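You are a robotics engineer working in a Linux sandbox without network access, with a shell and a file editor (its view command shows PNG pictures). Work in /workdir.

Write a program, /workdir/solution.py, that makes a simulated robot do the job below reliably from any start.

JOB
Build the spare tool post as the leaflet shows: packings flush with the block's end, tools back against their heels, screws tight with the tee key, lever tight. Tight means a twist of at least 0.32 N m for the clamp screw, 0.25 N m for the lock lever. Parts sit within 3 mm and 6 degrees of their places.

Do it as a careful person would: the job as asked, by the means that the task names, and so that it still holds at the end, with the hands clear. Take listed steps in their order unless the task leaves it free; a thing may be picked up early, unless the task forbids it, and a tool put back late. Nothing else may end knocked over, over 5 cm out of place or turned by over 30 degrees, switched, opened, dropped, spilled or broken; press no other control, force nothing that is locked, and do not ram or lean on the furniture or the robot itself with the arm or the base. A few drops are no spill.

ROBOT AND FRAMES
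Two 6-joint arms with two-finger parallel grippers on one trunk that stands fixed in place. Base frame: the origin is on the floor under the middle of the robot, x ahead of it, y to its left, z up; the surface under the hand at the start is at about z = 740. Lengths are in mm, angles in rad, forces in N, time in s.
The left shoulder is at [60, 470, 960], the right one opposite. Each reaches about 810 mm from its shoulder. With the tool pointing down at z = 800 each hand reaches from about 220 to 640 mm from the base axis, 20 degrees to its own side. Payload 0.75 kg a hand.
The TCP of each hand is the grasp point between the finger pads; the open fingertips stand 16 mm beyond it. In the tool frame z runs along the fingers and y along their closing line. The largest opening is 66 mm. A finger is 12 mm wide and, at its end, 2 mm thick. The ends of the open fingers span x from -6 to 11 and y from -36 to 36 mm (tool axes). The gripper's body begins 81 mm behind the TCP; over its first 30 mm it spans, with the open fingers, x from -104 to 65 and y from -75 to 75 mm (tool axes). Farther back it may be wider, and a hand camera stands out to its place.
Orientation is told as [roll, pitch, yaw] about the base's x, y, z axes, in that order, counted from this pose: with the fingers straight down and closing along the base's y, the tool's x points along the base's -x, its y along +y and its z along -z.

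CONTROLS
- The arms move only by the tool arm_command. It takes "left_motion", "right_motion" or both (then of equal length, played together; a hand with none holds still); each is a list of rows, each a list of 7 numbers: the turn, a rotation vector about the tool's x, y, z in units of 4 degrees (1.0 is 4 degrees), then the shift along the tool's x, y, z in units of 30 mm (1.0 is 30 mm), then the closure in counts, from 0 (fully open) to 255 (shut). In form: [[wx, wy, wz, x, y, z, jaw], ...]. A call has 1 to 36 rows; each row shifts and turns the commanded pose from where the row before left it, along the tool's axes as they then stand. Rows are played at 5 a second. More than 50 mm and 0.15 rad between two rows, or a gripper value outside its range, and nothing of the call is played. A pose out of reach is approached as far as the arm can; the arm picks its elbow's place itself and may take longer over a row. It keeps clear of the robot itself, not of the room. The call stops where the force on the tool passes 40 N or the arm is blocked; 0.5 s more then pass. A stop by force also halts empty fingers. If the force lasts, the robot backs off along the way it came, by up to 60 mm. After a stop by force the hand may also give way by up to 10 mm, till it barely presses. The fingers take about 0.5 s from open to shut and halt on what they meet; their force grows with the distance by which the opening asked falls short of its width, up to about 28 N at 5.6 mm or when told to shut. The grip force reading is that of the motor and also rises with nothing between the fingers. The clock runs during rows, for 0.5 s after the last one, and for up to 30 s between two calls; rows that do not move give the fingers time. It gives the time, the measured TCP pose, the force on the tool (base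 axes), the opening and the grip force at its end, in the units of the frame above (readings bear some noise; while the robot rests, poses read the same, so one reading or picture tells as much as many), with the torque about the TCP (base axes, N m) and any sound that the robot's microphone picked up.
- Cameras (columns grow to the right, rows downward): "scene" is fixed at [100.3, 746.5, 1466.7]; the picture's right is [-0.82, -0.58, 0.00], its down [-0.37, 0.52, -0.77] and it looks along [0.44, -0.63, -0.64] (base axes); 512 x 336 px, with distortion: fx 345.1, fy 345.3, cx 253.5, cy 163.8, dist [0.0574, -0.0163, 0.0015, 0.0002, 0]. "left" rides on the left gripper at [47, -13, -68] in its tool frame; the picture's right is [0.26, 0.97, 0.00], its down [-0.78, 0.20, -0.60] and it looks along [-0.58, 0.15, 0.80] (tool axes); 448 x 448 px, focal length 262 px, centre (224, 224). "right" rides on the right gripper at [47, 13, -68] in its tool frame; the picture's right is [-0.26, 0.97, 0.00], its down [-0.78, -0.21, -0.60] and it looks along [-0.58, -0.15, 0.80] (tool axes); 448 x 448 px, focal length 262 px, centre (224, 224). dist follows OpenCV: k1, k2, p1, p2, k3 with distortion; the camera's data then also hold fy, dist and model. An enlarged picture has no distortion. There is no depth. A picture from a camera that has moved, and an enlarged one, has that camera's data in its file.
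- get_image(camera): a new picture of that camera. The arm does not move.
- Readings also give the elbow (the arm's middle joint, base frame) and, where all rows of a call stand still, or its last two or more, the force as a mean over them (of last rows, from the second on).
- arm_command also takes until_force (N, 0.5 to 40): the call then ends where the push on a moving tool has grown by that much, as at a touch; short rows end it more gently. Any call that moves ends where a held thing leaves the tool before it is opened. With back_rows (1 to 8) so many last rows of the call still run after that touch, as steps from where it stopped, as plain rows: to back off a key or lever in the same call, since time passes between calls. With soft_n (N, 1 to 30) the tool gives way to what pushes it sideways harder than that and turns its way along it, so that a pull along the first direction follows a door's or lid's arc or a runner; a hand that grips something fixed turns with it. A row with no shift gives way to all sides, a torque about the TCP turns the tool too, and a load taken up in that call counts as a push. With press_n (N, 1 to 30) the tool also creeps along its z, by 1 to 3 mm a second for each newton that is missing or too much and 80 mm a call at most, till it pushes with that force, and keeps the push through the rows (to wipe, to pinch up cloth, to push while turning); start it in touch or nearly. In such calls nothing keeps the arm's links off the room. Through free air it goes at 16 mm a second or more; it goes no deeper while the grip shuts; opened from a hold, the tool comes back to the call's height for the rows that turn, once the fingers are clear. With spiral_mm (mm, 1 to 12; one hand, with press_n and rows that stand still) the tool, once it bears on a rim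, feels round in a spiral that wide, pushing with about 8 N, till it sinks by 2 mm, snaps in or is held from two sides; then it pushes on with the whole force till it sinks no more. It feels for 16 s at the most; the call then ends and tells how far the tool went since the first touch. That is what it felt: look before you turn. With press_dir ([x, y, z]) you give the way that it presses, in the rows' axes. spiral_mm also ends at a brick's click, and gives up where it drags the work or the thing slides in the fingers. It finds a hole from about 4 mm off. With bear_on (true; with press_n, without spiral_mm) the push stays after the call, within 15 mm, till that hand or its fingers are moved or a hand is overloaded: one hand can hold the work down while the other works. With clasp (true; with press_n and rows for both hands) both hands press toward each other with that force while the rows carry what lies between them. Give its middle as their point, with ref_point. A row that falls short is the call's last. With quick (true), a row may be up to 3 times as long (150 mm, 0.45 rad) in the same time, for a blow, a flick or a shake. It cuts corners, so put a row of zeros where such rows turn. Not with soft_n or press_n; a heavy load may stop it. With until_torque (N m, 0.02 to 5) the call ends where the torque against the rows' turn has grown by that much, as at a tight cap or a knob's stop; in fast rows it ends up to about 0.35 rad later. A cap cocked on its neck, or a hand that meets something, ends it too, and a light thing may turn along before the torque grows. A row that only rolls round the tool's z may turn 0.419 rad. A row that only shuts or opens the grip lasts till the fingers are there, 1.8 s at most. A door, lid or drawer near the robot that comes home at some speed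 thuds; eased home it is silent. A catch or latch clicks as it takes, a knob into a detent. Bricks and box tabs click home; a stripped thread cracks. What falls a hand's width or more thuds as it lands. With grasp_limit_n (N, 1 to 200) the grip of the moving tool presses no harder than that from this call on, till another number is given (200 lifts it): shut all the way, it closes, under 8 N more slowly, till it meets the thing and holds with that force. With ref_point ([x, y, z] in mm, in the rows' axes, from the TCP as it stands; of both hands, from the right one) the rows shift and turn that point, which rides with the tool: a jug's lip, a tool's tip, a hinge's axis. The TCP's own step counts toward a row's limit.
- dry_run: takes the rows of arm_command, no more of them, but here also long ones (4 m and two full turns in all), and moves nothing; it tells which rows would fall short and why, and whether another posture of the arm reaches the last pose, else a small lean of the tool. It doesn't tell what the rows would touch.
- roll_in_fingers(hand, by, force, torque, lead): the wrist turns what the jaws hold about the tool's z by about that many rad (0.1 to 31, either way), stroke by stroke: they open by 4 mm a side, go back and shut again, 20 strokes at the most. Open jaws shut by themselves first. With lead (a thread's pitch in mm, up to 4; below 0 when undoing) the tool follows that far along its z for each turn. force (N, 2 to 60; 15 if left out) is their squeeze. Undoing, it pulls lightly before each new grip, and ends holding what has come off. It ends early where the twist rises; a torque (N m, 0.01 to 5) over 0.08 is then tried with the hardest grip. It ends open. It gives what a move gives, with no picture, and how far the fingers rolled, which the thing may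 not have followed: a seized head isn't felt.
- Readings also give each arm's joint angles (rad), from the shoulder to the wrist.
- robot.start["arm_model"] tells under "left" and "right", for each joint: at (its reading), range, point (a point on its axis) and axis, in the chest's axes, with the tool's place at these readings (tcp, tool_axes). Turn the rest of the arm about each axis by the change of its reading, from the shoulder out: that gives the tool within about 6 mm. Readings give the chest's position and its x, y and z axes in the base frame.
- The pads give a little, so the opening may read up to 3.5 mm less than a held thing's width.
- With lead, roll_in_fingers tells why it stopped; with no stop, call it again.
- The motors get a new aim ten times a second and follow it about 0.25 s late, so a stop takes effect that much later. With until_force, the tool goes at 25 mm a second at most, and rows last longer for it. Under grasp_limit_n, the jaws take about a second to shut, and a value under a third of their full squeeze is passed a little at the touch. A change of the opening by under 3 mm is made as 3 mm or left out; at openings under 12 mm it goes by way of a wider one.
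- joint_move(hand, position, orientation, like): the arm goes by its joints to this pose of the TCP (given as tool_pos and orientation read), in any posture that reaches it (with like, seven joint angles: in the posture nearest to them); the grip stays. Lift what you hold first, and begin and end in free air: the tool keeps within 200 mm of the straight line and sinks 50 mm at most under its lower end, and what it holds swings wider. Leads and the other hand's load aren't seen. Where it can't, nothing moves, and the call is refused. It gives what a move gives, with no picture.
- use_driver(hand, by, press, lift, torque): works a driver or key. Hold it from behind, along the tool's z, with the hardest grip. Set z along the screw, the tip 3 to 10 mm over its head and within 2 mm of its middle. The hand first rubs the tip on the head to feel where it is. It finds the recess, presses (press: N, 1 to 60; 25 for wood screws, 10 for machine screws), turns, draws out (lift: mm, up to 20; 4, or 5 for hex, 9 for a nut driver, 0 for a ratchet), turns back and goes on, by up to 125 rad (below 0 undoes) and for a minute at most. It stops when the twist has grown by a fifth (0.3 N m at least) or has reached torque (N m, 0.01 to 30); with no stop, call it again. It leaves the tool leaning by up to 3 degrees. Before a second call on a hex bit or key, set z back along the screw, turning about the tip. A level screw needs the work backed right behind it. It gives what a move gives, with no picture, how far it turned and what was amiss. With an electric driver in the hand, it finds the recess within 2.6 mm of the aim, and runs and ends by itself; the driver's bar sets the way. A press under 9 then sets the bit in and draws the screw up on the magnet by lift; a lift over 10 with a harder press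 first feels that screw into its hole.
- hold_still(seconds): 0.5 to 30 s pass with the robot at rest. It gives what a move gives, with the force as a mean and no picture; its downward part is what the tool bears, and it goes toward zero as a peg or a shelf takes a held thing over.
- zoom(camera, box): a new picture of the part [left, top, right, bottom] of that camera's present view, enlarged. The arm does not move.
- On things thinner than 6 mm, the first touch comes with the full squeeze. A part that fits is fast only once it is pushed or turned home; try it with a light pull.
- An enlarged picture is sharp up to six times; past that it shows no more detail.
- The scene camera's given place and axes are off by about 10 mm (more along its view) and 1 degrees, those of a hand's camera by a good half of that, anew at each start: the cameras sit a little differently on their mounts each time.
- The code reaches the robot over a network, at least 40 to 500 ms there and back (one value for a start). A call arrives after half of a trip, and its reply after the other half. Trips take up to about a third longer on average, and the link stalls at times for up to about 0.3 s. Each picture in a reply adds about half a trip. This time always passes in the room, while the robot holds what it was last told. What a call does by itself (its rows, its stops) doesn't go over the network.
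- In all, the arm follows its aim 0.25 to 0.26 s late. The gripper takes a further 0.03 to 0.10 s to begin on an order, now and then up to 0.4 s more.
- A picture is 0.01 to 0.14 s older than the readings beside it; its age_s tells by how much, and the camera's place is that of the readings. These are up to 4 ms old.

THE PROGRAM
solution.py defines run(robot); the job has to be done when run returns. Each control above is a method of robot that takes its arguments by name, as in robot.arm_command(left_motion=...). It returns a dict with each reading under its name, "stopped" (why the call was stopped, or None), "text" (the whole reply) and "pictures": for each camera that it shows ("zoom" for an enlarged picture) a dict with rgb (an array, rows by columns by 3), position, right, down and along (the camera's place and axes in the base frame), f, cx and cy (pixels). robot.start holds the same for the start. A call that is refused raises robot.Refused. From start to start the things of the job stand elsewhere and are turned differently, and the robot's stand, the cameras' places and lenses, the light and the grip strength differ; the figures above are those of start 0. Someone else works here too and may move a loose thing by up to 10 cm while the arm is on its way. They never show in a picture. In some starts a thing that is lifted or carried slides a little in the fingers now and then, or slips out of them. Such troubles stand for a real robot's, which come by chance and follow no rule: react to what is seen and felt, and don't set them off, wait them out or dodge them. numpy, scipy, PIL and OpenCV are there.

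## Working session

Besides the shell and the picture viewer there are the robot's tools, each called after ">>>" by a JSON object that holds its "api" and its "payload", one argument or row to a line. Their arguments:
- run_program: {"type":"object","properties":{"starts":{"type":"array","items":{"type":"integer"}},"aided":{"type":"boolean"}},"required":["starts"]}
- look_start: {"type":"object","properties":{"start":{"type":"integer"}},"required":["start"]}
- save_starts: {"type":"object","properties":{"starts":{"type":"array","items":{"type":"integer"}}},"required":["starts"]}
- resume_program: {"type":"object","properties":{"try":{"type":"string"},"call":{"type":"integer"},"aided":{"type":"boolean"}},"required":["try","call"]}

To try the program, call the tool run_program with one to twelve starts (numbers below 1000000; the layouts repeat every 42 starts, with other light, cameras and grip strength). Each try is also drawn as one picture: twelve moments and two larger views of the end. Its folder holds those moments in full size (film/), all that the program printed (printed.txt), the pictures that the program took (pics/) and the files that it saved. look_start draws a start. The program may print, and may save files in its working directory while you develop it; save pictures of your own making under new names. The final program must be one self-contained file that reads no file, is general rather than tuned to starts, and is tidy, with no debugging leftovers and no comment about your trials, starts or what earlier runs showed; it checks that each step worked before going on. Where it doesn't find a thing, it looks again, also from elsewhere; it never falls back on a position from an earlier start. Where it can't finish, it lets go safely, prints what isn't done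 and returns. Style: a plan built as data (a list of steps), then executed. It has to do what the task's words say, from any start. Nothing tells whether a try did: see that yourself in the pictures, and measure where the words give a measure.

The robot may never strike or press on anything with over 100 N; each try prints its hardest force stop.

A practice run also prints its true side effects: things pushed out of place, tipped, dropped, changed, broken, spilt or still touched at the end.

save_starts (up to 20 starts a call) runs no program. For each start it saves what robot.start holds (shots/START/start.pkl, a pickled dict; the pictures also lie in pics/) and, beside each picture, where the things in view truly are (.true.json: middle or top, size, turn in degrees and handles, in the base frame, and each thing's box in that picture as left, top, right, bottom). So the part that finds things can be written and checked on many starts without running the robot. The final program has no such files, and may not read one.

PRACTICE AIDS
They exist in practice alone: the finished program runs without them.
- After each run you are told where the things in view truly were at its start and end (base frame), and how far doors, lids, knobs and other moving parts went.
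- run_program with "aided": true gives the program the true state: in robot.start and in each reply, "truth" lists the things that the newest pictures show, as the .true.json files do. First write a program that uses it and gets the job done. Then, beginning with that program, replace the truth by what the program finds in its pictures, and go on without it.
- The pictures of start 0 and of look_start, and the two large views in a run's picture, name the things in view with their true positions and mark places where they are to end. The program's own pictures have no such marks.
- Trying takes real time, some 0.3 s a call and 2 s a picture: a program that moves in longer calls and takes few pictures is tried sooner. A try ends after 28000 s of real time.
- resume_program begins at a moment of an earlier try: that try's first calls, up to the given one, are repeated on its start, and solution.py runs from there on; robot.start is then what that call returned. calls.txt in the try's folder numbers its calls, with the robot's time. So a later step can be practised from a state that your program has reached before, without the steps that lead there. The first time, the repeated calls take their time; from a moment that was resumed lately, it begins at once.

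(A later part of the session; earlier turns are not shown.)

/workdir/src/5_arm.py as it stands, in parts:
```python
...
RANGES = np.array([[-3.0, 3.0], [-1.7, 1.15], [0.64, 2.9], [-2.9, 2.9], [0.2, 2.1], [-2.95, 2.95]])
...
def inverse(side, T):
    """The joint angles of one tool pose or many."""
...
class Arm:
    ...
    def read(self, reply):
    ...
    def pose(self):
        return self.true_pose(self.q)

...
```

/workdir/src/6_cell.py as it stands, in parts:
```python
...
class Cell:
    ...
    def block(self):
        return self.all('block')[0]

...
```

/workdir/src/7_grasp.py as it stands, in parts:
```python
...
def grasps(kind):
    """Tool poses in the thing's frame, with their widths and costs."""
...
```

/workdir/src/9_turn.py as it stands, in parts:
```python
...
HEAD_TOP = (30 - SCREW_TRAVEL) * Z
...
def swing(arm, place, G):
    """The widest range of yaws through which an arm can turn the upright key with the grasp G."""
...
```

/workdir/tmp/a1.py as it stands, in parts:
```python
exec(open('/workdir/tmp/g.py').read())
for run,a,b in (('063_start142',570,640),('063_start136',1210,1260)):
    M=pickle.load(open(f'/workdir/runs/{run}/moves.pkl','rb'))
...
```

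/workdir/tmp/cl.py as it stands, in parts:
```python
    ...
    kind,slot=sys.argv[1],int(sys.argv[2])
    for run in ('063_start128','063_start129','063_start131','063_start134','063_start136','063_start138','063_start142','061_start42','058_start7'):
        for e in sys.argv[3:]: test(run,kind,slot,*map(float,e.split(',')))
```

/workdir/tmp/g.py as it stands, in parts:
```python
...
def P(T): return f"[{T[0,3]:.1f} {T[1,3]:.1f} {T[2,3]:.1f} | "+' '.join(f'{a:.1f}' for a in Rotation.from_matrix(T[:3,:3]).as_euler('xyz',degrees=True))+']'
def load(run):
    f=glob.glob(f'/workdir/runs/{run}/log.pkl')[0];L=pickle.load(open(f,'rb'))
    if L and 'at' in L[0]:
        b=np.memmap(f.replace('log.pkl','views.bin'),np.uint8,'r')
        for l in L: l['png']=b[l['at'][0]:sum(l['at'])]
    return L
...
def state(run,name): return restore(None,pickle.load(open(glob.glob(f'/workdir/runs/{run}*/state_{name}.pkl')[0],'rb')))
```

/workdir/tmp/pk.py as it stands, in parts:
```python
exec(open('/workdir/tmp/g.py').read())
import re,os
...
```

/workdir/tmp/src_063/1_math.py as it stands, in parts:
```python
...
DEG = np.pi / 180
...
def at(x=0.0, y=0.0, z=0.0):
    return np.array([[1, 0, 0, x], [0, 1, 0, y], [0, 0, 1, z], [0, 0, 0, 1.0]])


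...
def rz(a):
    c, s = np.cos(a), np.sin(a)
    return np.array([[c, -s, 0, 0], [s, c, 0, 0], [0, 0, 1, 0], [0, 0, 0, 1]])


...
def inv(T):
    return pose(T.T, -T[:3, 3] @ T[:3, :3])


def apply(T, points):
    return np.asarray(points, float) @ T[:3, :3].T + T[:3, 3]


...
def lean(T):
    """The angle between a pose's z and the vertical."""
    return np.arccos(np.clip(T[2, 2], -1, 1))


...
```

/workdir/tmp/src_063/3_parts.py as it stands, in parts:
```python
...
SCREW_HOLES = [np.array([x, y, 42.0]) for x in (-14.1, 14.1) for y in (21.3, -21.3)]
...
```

```bash
cd /workdir && W=150 ./L 063_start138 1400 2100 | grep -v -E "peck" | cut -c1-140 | head -120
```

```text
/workdir/runs/063_start138
1405 3083s wrench 6 [0.4, -0.2, -2.9] [0.15, -0.03, 0.13] 13.0
1406 3085s wrench 12 [1.1, -0.5, -0.9] [0.15, -0.05, 0.03] 13.0
1407 3086s wrench 18 [0.4, -0.2, -2.9] [-0.09, -0.11, 0.3] 13.0
1408 3088s wrench 24 [2.4, -0.8, -1.5] [0.05, 0.18, 0.05] 13.2
1409 3090s wrench 30 [0.4, -0.3, -3.1] [0.05, 0.16, 0.22] 13.5
1410 3092s wrench 36 [-2.7, 0.5, -2.5] [0.06, 0.02, 0.46] 14.0
1411 3094s wrench 38 [-0.8, -0.9, -0.1] [-0.14, 0.09, 0.5] 14.2
1412 3095s wrench 40 [-0.5, -0.5, -1.9] [0.04, 0.05, 0.57] 14.2
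1413 3097s wrench 42 [6.8, -3.9, 1.7] [0.12, 0.17, 0.4] 14.2
1414 3098s wrench 44 [8.8, -3.4, 3.4] [0.27, 0.19, 0.36] 14.2
1415 3100s wrench 46 [-10.7, 2.5, -4.9] [-0.3, -0.3, 0.78] 14.5
1416 3102s wrench 48 [8.7, -4.1, 3.3] [0.38, 0.12, 0.55] 14.5
1417 3103s wrench 50 [-4.6, 2.5, -2.4] [-0.09, -0.2, 1.0] 15.2
1418 3107s ##### tighten screw 2
1418 3107s spans [75. 35.]
1423 3123s (rot [-0.77 -1.21 6.99] mm [5.69 -1.47 12.03]) block[560, 29, 823]y86t0 screw[544, 9, 844]y-111t0 e key[549, 8, 924]y168t2
1434 3144s (rot [-0.61 0.89 -0.24] mm [-0.58 -1. 9.99]) block[560, 29, 823]y86t0 screw[544, 9, 844]y-111t0 e key[545, 9, 922]y160t1
1441 3158s (rot [0.41 0.67 -0.4] mm [1.63 0.2 11.85]) block[560, 29, 823]y86t0 screw[544, 9, 844]y-111t0 e key[547, 9, 924]y160t1
1449 3174s (rot [-0.05 0.47 -0.08] mm [-0.8 -0.01 10.44]) block[560, 29, 823]y86t0 screw[544, 9, 844]y-111t0 e key[544, 9, 922]y161t0
1458 3192s wrench 6 [3.4, -4.1, -0.6] [0.02, 0.03, 0.16] 13.0
1459 3194s wrench 12 [1.5, -1.8, -0.9] [0.03, -0.02, 0.15] 13.0
1460 3196s wrench 18 [1.3, -1.5, -2.1] [-0.15, -0.19, 0.11] 13.0
1461 3198s wrench 24 [0.9, -2.3, -1.0] [0.24, 0.31, 0.17] 13.2
1462 3200s wrench 30 [0.3, -2.5, -1.5] [-0.03, -0.03, 0.33] 13.5
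1463 3202s wrench 36 [-2.8, 0.6, 0.0] [-0.14, 0.03, 0.37] 14.2
1464 3203s wrench 38 [1.7, -3.0, 0.4] [-0.1, 0.13, 0.43] 14.2
1465 3205s wrench 40 [0.0, -2.7, -1.9] [-0.18, -0.18, 0.56] 14.2
1466 3206s wrench 42 [-4.4, 1.3, -1.7] [-0.15, -0.1, 0.7] 14.5
1467 3208s wrench 44 [-1.7, 0.9, 0.7] [-0.09, 0.07, 0.37] 14.5
1468 3210s wrench 46 [0.4, -3.3, -1.5] [-0.08, -0.25, 0.69] 14.5
1469 3211s wrench 48 [-6.4, 3.2, -2.5] [0.1, -0.2, 0.97] 15.0
1470 3215s ##### tighten screw 3
1470 3215s spans [75. 35.]
1473 3221s (rot [0.37 -0.09 1.35] mm [0.34 1.56 9.54]) block[560, 29, 823]y85t0 screw[576, 49, 844]y146t0 e key[576, 51, 922]y177t0
1480 3235s (rot [-0.37 0.45 0.14] mm [0.02 -0.46 11.07]) block[560, 29, 823]y86t0 screw[576, 49, 844]y147t0 e key[576, 49, 923]y175t1
1491 3256s (rot [-0.13 0.1 -0.18] mm [1.3 -1.18 11.34]) block[560, 29, 823]y86t0 screw[576, 49, 844]y147t0 e key[577, 48, 923]y175t0
1502 3276s (rot [-0.82 0.93 -1.13] mm [-0.82 1.34 4.]) block[560, 29, 823]y86t0 screw[576, 49, 844]y147t0 e key[576, 52, 920]y175t1
1509 3289s wrench 6 [-2.7, 3.9, -1.2] [-0.17, -0.07, -0.15] 13.0
1510 3291s wrench 12 [-5.0, 5.4, -1.0] [-0.07, -0.11, -0.16] 13.0
1511 3293s wrench 18 [0.0, -0.4, 1.1] [0.03, -0.19, 0.02] 13.0
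1512 3295s wrench 24 [-1.0, 2.0, -0.9] [-0.13, -0.18, -0.15] 13.0
1513 3296s wrench 30 [1.7, -0.8, 1.1] [-0.05, -0.01, -0.01] 13.0
1514 3298s wrench 36 [4.8, -4.1, 1.7] [-0.21, -0.15, 0.0] 13.0
1515 3300s wrench 42 [6.4, -4.4, 0.9] [0.07, -0.03, -0.03] 13.0
1516 3302s wrench 48 [1.2, -0.9, -0.9] [0.02, -0.21, 0.08] 13.0
1517 3304s wrench 54 [-1.9, 0.1, -0.1] [-0.13, -0.18, 0.18] 13.0
1518 3305s wrench 60 [-0.2, -0.3, 1.1] [-0.17, -0.04, -0.07] 13.0
1519 3307s wrench 66 [4.2, -2.1, 2.5] [-0.13, 0.06, -0.14] 13.0
1520 3309s wrench 72 [-3.4, 0.9, 1.2] [-0.16, -0.04, -0.02] 13.0
1521 3311s wrench 78 [-2.2, -0.1, -1.0] [0.04, -0.15, 0.1] 13.0
1522 3313s wrench 84 [3.7, -2.2, 1.6] [-0.15, -0.05, 0.05] 13.0
1523 3314s wrench 86 [1.8, -0.5, 1.2] [-0.09, 0.0, -0.01] 13.0
1527 3324s (rot [1.29 1.14 0.71] mm [-4.02 3.64 14.59]) block[560, 29, 823]y86t0 screw[576, 49, 844]y147t0 e key[573, 52, 927]y163t1
1535 3340s (rot [-0.25 -0.16 -0.44] mm [0.15 0.64 8.59]) block[560, 29, 823]y86t0 screw[576, 49, 844]y147t0 e key[576, 50, 920]y162t1
1544 3357s (rot [1.01 0.71 0.67] mm [-0.4 3.27 8.03]) block[560, 29, 823]y86t0 screw[576, 49, 844]y147t0 e key[576, 52, 920]y163t1
1554 3375s (rot [-0.19 -0.3 -0.22] mm [0.31 -1.08 10.63]) block[560, 29, 823]y86t0 screw[576, 49, 844]y147t0 e key[576, 49, 923]y162t1
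1561 3389s (rot [0.29 0.82 0.32] mm [-3.06 1.88 9.4]) block[560, 29, 823]y86t0 screw[576, 49, 844]y147t0 e key[573, 51, 922]y162t1
1572 3409s (rot [0.32 0.51 0.13] mm [-2.31 0.48 9.6]) block[560, 29, 823]y86t0 screw[576, 49, 844]y147t0 e key[574, 49, 922]y162t1
1583 3430s (rot [0.32 0.5 -0.38] mm [-2.57 -2.43 9.14]) block[560, 29, 823]y86t0 screw[576, 49, 844]y147t0 e key[574, 47, 921]y162t1
1594 3450s (rot [-0.13 0.64 1.2] mm [-1.18 -3.09 9.77]) block[560, 29, 823]y86t0 screw[576, 49, 844]y147t0 e key[575, 47, 923]y162t1
1603 3467s (rot [-0.68 0.32 -0.36] mm [2.05 1.1 10.43]) block[560, 29, 823]y86t0 screw[576, 49, 844]y147t0 e key[578, 51, 922]y161t0
1614 3488s (rot [-0.22 -0.24 -0.38] mm [0.77 2.53 11.3]) block[560, 29, 823]y86t0 screw[576, 49, 844]y147t0 e key[576, 52, 924]y161t0
1625 3508s (rot [0.63 0.82 -0.01] mm [-4.49 1.31 9.7]) block[560, 29, 823]y86t0 screw[576, 49, 844]y147t0 e key[572, 50, 922]y162t1
1632 3522s (rot [-0.51 -0.27 1.28] mm [-2.74 -1.15 6.58]) block[560, 29, 823]y86t0 screw[576, 49, 844]y147t0 e key[573, 49, 921]y162t1
1637 3532s wrench 6 [-0.4, 1.8, 0.1] [-0.13, -0.13, -0.22] 13.0
1638 3534s wrench 12 [-1.0, 3.1, -0.1] [-0.14, -0.21, -0.14] 13.0
1639 3535s wrench 18 [0.8, 0.2, -0.1] [-0.09, 0.05, -0.07] 13.0
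   TB tighten,wrench,glide,follow,send Stop: the left arm was stopped: a pose is out of reach
1647 3556s socket 0.63 8 [13.8 21.6 57.5 | -0.0 -0.0 45.0] block[560, 29, 823]y86t0 screw[576, 49, 844]y147t0 e key[322, 426, 988]y170t59
1649 3559s socket 0.82 12 [14.3 21.2 57.3 | -0.0 0.0 9.9] block[560, 29, 823]y86t0 screw[576, 49, 844]y147t0 e key[322, 425, 989]y170t59
1649 3559s spans [75. 35.]
1654 3574s (rot [0.29 -0.24 -1.4] mm [0.65 2.2 13.98]) block[560, 29, 823]y86t0 screw[576, 49, 844]y147t0 e key[576, 51, 927]y123t1
1663 3592s wrench 6 [2.5, -2.3, -0.9] [-0.18, 0.05, -0.05] 13.0
1664 3594s wrench 12 [-0.7, 0.7, -0.9] [0.07, -0.06, 0.12] 13.0
1665 3596s wrench 18 [6.0, -3.0, -1.2] [0.11, 0.05, -0.09] 13.0
1666 3598s wrench 24 [-5.7, 1.5, -0.7] [-0.18, -0.16, 0.36] 13.0
1667 3600s wrench 30 [-0.7, -0.2, -1.5] [0.17, 0.07, 0.43] 13.2
1668 3601s wrench 32 [-10.3, 4.5, -3.1] [-0.03, 0.0, 0.43] 13.5
1669 3603s wrench 34 [-2.8, 0.3, -1.7] [-0.08, -0.17, 0.47] 13.5
1670 3605s wrench 35 [11.6, -4.2, 2.6] [0.09, 0.14, 0.05] 13.8
1676 3625s (rot [-0.08 -1.18 0.97] mm [0.12 0.52 9.22]) block[560, 29, 823]y86t0 screw[576, 49, 844]y134t0 e key[575, 51, 921]y163t1
1684 3640s wrench 6 [-0.6, 0.3, 0.6] [-0.03, -0.13, 0.24] 13.0
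1685 3642s wrench 12 [-0.4, 0.1, -0.3] [-0.08, 0.05, 0.2] 13.5
1686 3643s wrench 12 [1.1, -2.1, -4.7] [-0.21, 0.0, 0.08] 13.8
1690 3648s (rot [-0.84 -1.09 -0.17] mm [3.25 -1.57 10.15]) block[560, 29, 823]y86t0 screw[576, 49, 844]y134t0 e key[578, 50, 922]y162t1
1699 3667s wrench 6 [2.4, -3.9, -0.3] [0.14, 0.21, 0.25] 13.0
1700 3669s wrench 12 [-0.5, -0.6, -0.8] [0.06, -0.04, 0.39] 13.5
1701 3670s wrench 12 [-1.0, -0.8, -3.0] [-0.22, 0.15, 0.1] 13.5
1705 3675s (rot [-0.28 -1.1 -0.05] mm [3.71 0.07 10.03]) block[560, 29, 823]y86t0 screw[576, 49, 844]y133t0 e key[578, 51, 922]y162t1
1716 3696s (rot [0.65 0.79 -0.74] mm [-2.06 1.34 8.63]) block[560, 29, 823]y86t0 screw[576, 49, 844]y133t0 e key[575, 51, 921]y162t1
1727 3716s (rot [0.12 0.43 0.09] mm [0.13 1.21 7.67]) block[560, 29, 823]y86t0 screw[576, 49, 844]y133t0 e key[576, 51, 920]y162t0
1736 3736s stuck (rot [0.25 0.41 5.77] mm [-1.98 0.64 4.58])
1739 3741s (rot [0.16 0.5 -0.14] mm [-0.3 1.63 8.7]) block[560, 29, 823]y86t0 screw[576, 49, 844]y133t0 e key[576, 52, 921]y162t0
1750 3761s (rot [-0.26 0.16 -0.57] mm [-2.12 0.56 7.38]) block[560, 29, 823]y86t0 screw[576, 49, 844]y133t0 e key[574, 51, 920]y162t0
1759 3778s (rot [-0.01 0.1 0.45] mm [-1.74 -0.09 8.82]) block[560, 29, 823]y86t0 screw[576, 49, 844]y133t0 e key[574, 50, 922]y163t1
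1763 3788s wrench 6 [-0.1, 1.4, -3.0] [-0.07, 0.2, -0.11] 13.0
1764 3790s wrench 12 [0.1, -0.2, -1.2] [-0.04, 0.07, 0.26] 13.5
1765 3792s wrench 12 [1.5, -1.3, -2.1] [-0.29, 0.06, 0.05] 13.5
1771 3808s (rot [-1.22 -0.96 -0.17] mm [0.64 -2.39 11.19]) block[560, 29, 823]y86t0 screw[576, 49, 844]y133t0 e key[575, 48, 923]y102t2
1778 3822s wrench 6 [3.8, -3.5, -1.3] [0.01, -0.1, 0.15] 13.0
1779 3823s wrench 12 [-3.8, -0.1, -2.6] [-0.09, -0.04, 0.48] 13.5
1780 3825s wrench 13 [-1.0, 0.0, -0.7] [-0.17, 0.0, 0.33] 13.5
1784 3830s (rot [-0.8 -0.62 0.45] mm [1.18 -1.29 10.]) block[560, 29, 823]y86t0 screw[576, 49, 844]y133t0 e key[576, 49, 922]y103t1
1789 3840s wrench 6 [1.9, -1.7, -0.5] [-0.13, 0.08, -0.08] 13.0
1790 3842s wrench 12 [14.2, -5.7, 4.4] [0.12, 0.18, 0.05] 13.5
1791 3844s wrench 13 [-3.0, 0.1, -1.2] [-0.14, -0.11, 0.42] 13.5
1797 3863s (rot [-0.35 -1.72 -0.34] mm [1. -0.75 11.29]) block[560, 29, 823]y86t0 screw[576, 49, 844]y133t0 e key[575, 50, 923]y162t2
1805 3878s wrench 6 [0.7, -1.3, -1.5] [-0.04, 0.08, 0.06] 13.0
1806 3880s wrench 12 [1.2, -1.8, -0.9] [0.14, 0.06, 0.4] 13.5
1807 3882s wrench 17 [-1.1, 0.1, -2.4] [-0.2, -0.12, 0.33] 14.0
1811 3887s (rot [-0.99 -1.04 0.31] mm [3.3 -1.44 8.86]) block[560, 29, 823]y86t0 screw[576, 49, 844]y131t0 e key[578, 50, 921]y158t1
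1822 3908s (rot [0.49 0.81 -0.78] mm [-1.07 2.72 10.13]) block[560, 29, 823]y86t0 screw[576, 49, 844]y131t0 e key[575, 53, 922]y157t1
1833 3928s (rot [-0.03 -0.1 -0.26] mm [1.1 0.82 10.76]) block[560, 29, 823]y86t0 screw[576, 49, 844]y131t0 e key[577, 51, 922]y158t0
1844 3949s (rot [0.05 0.86 0.03] mm [-1.33 1.67 8.53]) block[560, 29, 823]y86t0 screw[576, 49, 844]y131t0 e key[575, 52, 919]y158t1
1851 3964s wrench 6 [0.8, 0.1, -1.7] [-0.25, -0.01, -0.01] 13.0
1852 3966s wrench 12 [1.2, -0.6, -1.0] [-0.28, -0.01, 0.25] 13.8
1853 3968s wrench 18 [6.7, -5.6, 0.4] [0.08, 0.2, 0.5] 14.2
1854 3970s wrench 20 [2.8, -3.0, 1.3] [-0.02, 0.2, 0.47] 14.2
1855 3971s wrench 22 [-3.4, 0.6, -0.4] [-0.2, -0.05, 0.53] 14.5
```

```bash
cd /workdir && cat > tmp/sw.py <<'E'
exec(open('/workdir/tmp/g.py').read())
def say(*a): pass
c=state('063_start138',20);arm=c.arms[0];key=arm.held
G,W,_=grasps('key');print(P(inv(key.in_hand)),P(G[arm.grasp]),arm.errors[:6]/DEG)
for h in SCREW_HOLES:
    place=apply(c.block.pose,h+HEAD_TOP)
    for nm,H in (('real',inv(key.in_hand)),('plan',G[arm.grasp])):
        T=at(*place)@np.array([rz(a*DEG) for a in range(70,230,10)])@H
        q=inverse('left',T)-arm.errors[:6]
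        print(place.round(),nm,swing(arm,place,H)/DEG);print('  q3',q[:,2]);print('  q5',q[:,4]);print('  q2',q[:,1])
def spans(run,margin):
    c=state(run,19);heads=apply(c.slide.pose,np.add(SCREW_HOLES,HEAD_TOP+3*Z));RANGES[4,0]=margin
    out=[]
    for arm in c.arms:
        best={}
        for g in np.flatnonzero(W==14):
            s=min(np.ptp(swing(arm,hd,G[g])) for hd in heads)/DEG;t=round(180-lean(G[g])/DEG);best[t]=max(best.get(t,0),round(s))
        out.append({k:v for k,v in sorted(best.items()) if v>30})
    print(run,c.slide.pose[:2,3].round(),margin,out)
for run in ('063_start138','063_start136','063_start131','063_start128'):
    for m in (0.2,0.27,0.12): spans(run,m)
E
python tmp/sw.py
```

```text
[-6.7 0.3 102.2 | -178.9 52.5 -178.5] [-5.4 0.0 105.8 | 180.0 52.5 180.0] [ 0.09  0.45 -0.6  -0.66  0.99  1.8 ]
[546.  51. 861.] real [260. 375.]
  q3 [0.21 0.21 0.21 0.21 0.21 0.21 0.21 0.21 0.21 0.21 0.21 0.21 0.21 0.21 0.21 0.21]
  q5 [2.12 2.23 2.33 2.42 2.51 2.57 2.61 2.62 2.61 2.56 2.49 2.41 2.31 2.21 2.1  1.98]
  q2 [1.19 1.2  1.2  1.21 1.21 1.21 1.21 1.21 1.21 1.21 1.21 1.21 1.2  1.2  1.19 1.19]
[546.  51. 861.] plan [260. 375.]
  q3 [0.21 0.21 0.21 0.21 0.21 0.21 0.21 0.21 0.21 0.21 0.21 0.21 0.21 0.21 0.21 0.21]
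  q5 [2.12 2.23 2.33 2.43 2.51 2.57 2.61 2.63 2.61 2.56 2.5  2.41 2.32 2.21 2.1  1.98]
  q2 [1.19 1.19 1.2  1.2  1.2  1.21 1.21 1.21 1.21 1.21 1.2  1.2  1.2  1.19 1.19 1.18]
[547.   9. 861.] real [270. 365.]
  q3 [0.21 0.21 0.21 0.21 0.21 0.21 0.21 0.21 0.21 0.21 0.21 0.21 0.21 0.21 0.21 0.21]
  q5 [2.14 2.25 2.35 2.44 2.52 2.58 2.61 2.62 2.59 2.54 2.47 2.38 2.28 2.17 2.05 1.93]
  q2 [1.2  1.21 1.21 1.21 1.22 1.22 1.22 1.22 1.22 1.22 1.21 1.21 1.21 1.2  1.2  1.19]
[547.   9. 861.] plan [270. 365.]
  q3 [0.21 0.21 0.21 0.21 0.21 0.21 0.21 0.21 0.21 0.21 0.21 0.21 0.21 0.21 0.21 0.21]
  q5 [2.14 2.25 2.35 2.44 2.52 2.58 2.62 2.62 2.59 2.54 2.47 2.38 2.28 2.17 2.06 1.94]
  q2 [1.2  1.2  1.21 1.21 1.21 1.21 1.21 1.21 1.21 1.21 1.21 1.21 1.2  1.2  1.19 1.19]
[574.  52. 861.] real [270. 370.]
  q3 [0.21 0.21 0.21 0.21 0.21 0.21 0.21 0.21 0.21 0.21 0.21 0.21 0.21 0.21 0.21 0.21]
  q5 [2.09 2.2  2.31 2.4  2.49 2.56 2.6  2.62 2.61 2.57 2.5  2.42 2.32 2.22 2.11 1.99]
  q2 [1.2  1.2  1.21 1.21 1.21 1.21 1.22 1.22 1.22 1.21 1.21 1.21 1.21 1.2  1.2  1.19]
[574.  52. 861.] plan [270. 370.]
  q3 [0.21 0.21 0.21 0.21 0.21 0.21 0.21 0.21 0.21 0.21 0.21 0.21 0.21 0.21 0.21 0.21]
  q5 [2.09 2.2  2.31 2.41 2.49 2.56 2.61 2.62 2.61 2.57 2.5  2.42 2.33 2.22 2.11 1.99]
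  q2 [1.19 1.2  1.2  1.21 1.21 1.21 1.21 1.21 1.21 1.21 1.21 1.21 1.2  1.2  1.19 1.19]
[575.  10. 861.] real [280. 355.]
  q3 [0.21 0.21 0.21 0.21 0.21 0.21 0.21 0.21 0.21 0.21 0.21 0.21 0.21 0.21 0.21 0.21]
  q5 [2.11 2.22 2.33 2.42 2.5  2.57 2.6  2.61 2.59 2.54 2.47 2.39 2.29 2.18 2.07 1.95]
  q2 [1.2  1.21 1.21 1.22 1.22 1.22 1.22 1.22 1.22 1.22 1.22 1.21 1.21 1.21 1.2  1.2 ]
[575.  10. 861.] plan [280. 355.]
  q3 [0.21 0.21 0.21 0.21 0.21 0.21 0.21 0.21 0.21 0.21 0.21 0.21 0.21 0.21 0.21 0.21]
  q5 [2.11 2.22 2.33 2.42 2.51 2.57 2.61 2.62 2.6  2.55 2.48 2.39 2.29 2.18 2.07 1.95]
  q2 [1.2  1.2  1.21 1.21 1.21 1.22 1.22 1.22 1.22 1.21 1.21 1.21 1.21 1.2  1.2  1.19]
063_start138 [560.  31.] 0.2 [{45: 60, 52: 75, 60: 35, 68: 35, 75: 45, 82: 45, 90: 45, 97: 35, 98: 35}, {60: 35}]
063_start138 [560.  31.] 0.27 [{45: 60, 52: 50, 75: 45, 82: 45, 90: 45, 97: 35, 98: 35}, {}]
063_start138 [560.  31.] 0.12 [{45: 60, 52: 75, 60: 40, 68: 40, 75: 45, 82: 45, 90: 45, 97: 35, 98: 35}, {60: 35}]
063_start136 [461.  38.] 0.2 [{22: 75, 30: 105, 38: 120, 45: 125, 52: 60, 60: 55, 68: 60, 75: 65, 82: 65, 90: 60, 97: 60, 98: 55}, {38: 55, 45: 75, 52: 95, 60: 45, 68: 45, 75: 50, 82: 50, 90: 45, 97: 45, 98: 40}]
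063_start136 [461.  38.] 0.27 [{22: 75, 30: 105, 38: 120, 45: 125, 52: 55, 60: 50, 68: 55, 75: 65, 82: 65, 90: 60, 97: 60, 98: 55}, {38: 55, 45: 75, 52: 60, 60: 40, 68: 40, 75: 50, 82: 50, 90: 45, 97: 45, 98: 40}]
063_start136 [461.  38.] 0.12 [{22: 75, 30: 105, 38: 120, 45: 125, 52: 65, 60: 60, 68: 60, 75: 65, 82: 65, 90: 60, 97: 60, 98: 55}, {38: 55, 45: 75, 52: 95, 60: 45, 68: 45, 75: 50, 82: 50, 90: 45, 97: 45, 98: 40}]
063_start131 [513. -18.] 0.2 [{45: 55, 52: 75, 60: 35, 68: 35, 75: 40, 82: 45, 90: 40, 97: 40, 98: 35}, {38: 65, 45: 90, 52: 100, 60: 45, 68: 45, 75: 50, 82: 50, 90: 45, 97: 45, 98: 45}]
063_start131 [513. -18.] 0.27 [{45: 55, 52: 50, 75: 40, 82: 45, 90: 40, 97: 40, 98: 35}, {38: 65, 45: 90, 52: 55, 60: 40, 68: 45, 75: 50, 82: 50, 90: 45, 97: 45, 98: 45}]
063_start131 [513. -18.] 0.12 [{45: 55, 52: 75, 60: 40, 68: 40, 75: 40, 82: 45, 90: 40, 97: 40, 98: 35}, {38: 65, 45: 90, 52: 100, 60: 50, 68: 50, 75: 50, 82: 50, 90: 45, 97: 45, 98: 45}]
063_start128 [459.  83.] 0.2 [{15: 110, 22: 135, 30: 145, 38: 150, 45: 150, 52: 70, 60: 70, 68: 75, 75: 70, 82: 70, 90: 70, 97: 65, 98: 60}, {52: 60, 60: 35, 75: 40, 82: 40, 90: 40}]
063_start128 [459.  83.] 0.27 [{15: 110, 22: 135, 30: 145, 38: 150, 45: 150, 52: 65, 60: 65, 68: 75, 75: 70, 82: 70, 90: 70, 97: 65, 98: 60}, {52: 60, 75: 35, 82: 40, 90: 40}]
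063_start128 [459.  83.] 0.12 [{15: 110, 22: 135, 30: 145, 38: 150, 45: 150, 52: 75, 60: 75, 68: 75, 75: 70, 82: 70, 90: 70, 97: 65, 98: 60}, {52: 60, 60: 35, 68: 35, 75: 40, 82: 40, 90: 40}]
```

```bash
cd /workdir && python - <<'E'
import pickle
s=pickle.load(open('shots/0/start.pkl','rb'))
for j in s['arm_model']['left']['joints'] if 'joints' in s['arm_model']['left'] else s['arm_model']['left'].items(): print(j)
E
```

```text
('at', [0.86376, 0.05096, 0.0, 1.34652, -0.00035, 1.75423, 0.86307])
('range', [[-3.05433, 3.05433], [-1.81514, 1.22173], [0.0, 0.0], [0.03491, 3.10669], [-3.05433, 3.05433], [-1.8326, 2.19911], [-3.05433, 3.05433]])
('point', [[60.0, 470.0, -48.0], [60.0, 470.0, 0.0], [60.0, 470.0, 0.0], [108.5, 413.2, 296.6], [236.5, 263.4, 331.1], [300.5, 188.5, 348.4], [299.8, 189.3, 243.6]])
('axis', [[0.0, 0.0, -1.0], [0.7603, 0.6495, 0.0], [0.0, 0.0, 0.0], [0.7603, 0.6495, 0.0], [-0.6398, 0.7489, -0.1726], [0.7603, 0.6496, 0.0004], [0.0062, -0.0078, 1.0]])
('slides', [False, False, False, False, False, False, False])
('tcp', [299.3, 190.1, 148.6])
('tool_axes', [[-1.0, -0.0001, 0.0054], [0.0, 1.0, 0.0078], [-0.0054, 0.0078, -1.0]])
```

```bash
cd /workdir && cat > tmp/wr.py <<'E'
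import glob,re,numpy as np
for d in sorted(glob.glob('runs/0[56]*')):
    try: L=open(d+'/log.txt').read().split('\n')
    except Exception: continue
    rows=[];slack=None;strokes=[];cur=[]
    for l in L:
        m=re.search(r'wrench (\d+) \[(.*?)\] \[(.*?)\] ([\d.]+)',l)
        if m:
            a=int(m[1]);t=float(m[3].split(',')[2]);o=float(m[4])
            if cur and a<cur[-1][0]: strokes.append(cur);cur=[]
            cur.append((a,t,o))
    if cur: strokes.append(cur)
    if not strokes: continue
    base=min(o for s in strokes for _,_,o in s);R=np.array([(o-base,t) for s in strokes for _,t,o in s])
    print(d[5:],base,len(strokes),' '.join(f"{lo:.1f}:{R[k,1].mean():.2f}({k.sum()})" for lo,hi in ((0,.1),(.1,.35),(.35,.65),(.65,.9),(.9,1.35),(1.35,1.85),(1.85,9)) if (k:=(R[:,0]>=lo)&(R[:,0]<hi)).any()), [(s[-1][0],round(s[-1][2]-base,1),s[-1][1]) for s in strokes][:7])
E
python tmp/wr.py | cut -c1-290
```

```text
053_start0 12.9 1 0.0:0.25(4) 0.1:0.35(1) 0.7:0.71(1) 0.9:0.61(4) 1.4:1.06(1) [(46, 1.7, 1.06)]
060_start10 12.8 4 0.0:0.14(17) 0.1:0.43(7) 0.3:0.52(6) 0.7:0.55(7) 0.9:0.55(12) 1.4:0.80(4) 1.9:1.12(3) [(48, 2.0, 1.16), (68, 1.4, 0.91), (44, 2.0, 1.05), (44, 2.0, 1.14)]
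061_start42 12.7 9 0.0:0.08(3) 0.1:0.05(19) 0.3:0.36(8) 0.7:0.41(4) 0.9:0.46(11) 1.4:0.60(4) 1.9:1.17(4) [(48, 1.9, 1.02), (42, 2.2, 1.39), (48, 2.2, 1.26), (40, 1.2, 0.75), (12, 0.0, 0.1), (11, 0.3, 0.0), (12, 0.3, -0.1)]
061_start53 12.7 4 0.0:0.06(5) 0.1:0.14(21) 0.3:0.49(11) 0.7:0.55(8) 0.9:0.59(9) 1.4:0.79(4) 1.9:0.99(4) [(54, 1.4, 0.92), (42, 2.6, 1.25), (102, 2.1, 0.9), (42, 2.1, 0.92)]
061_start54 12.8 5 0.0:-0.02(17) 0.1:0.28(9) 0.3:0.36(5) 0.7:0.62(3) 0.9:0.61(16) 1.4:0.78(3) 1.9:0.85(5) [(54, 2.3, 0.92), (50, 2.7, 0.95), (44, 2.1, 0.98), (16, 0.0, -0.15), (70, 2.3, 0.77)]
063_start128 12.8 4 0.0:0.14(16) 0.1:0.50(9) 0.3:0.56(8) 0.7:0.58(11) 0.9:0.67(3) 1.4:0.83(3) 1.9:0.79(4) [(54, 1.5, 0.97), (46, 1.7, 0.93), (48, 2.5, 0.79), (48, 2.5, 0.77)]
063_start131 12.9 4 0.0:0.18(25) 0.1:0.41(4) 0.3:0.56(7) 0.9:0.66(7) 1.4:0.80(6) 1.9:1.00(2) [(52, 1.5, 1.04), (78, 1.8, 0.97), (46, 2.1, 0.94), (46, 2.4, 1.06)]
063_start134 12.8 4 0.0:0.10(12) 0.1:0.42(13) 0.3:0.52(8) 0.7:0.58(10) 0.9:0.68(2) 1.4:0.86(3) 1.9:0.87(3) [(54, 1.4, 0.95), (52, 2.3, 0.95), (48, 2.0, 0.86), (44, 2.0, 0.79)]
063_start136 12.8 5 0.0:0.03(11) 0.1:0.31(10) 0.3:0.57(2) 0.7:0.56(11) 0.9:0.58(13) 1.4:0.94(2) 1.9:1.44(1) [(50, 0.7, 0.77), (12, 1.4, 0.94), (48, 1.4, 0.93), (46, 2.0, 1.44), (46, 1.2, 0.95)]
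063_start138 13.0 16 0.0:0.02(75) 0.1:0.25(4) 0.3:0.29(14) 0.7:0.17(4) 0.9:0.46(12) 1.4:0.59(13) 1.9:0.93(4) [(50, 2.2, 1.0), (48, 2.0, 0.97), (86, 0.0, -0.01), (18, 0.0, -0.07), (35, 0.8, 0.05), (12, 0.8, 0.08), (12, 0.5, 0.1)]
```

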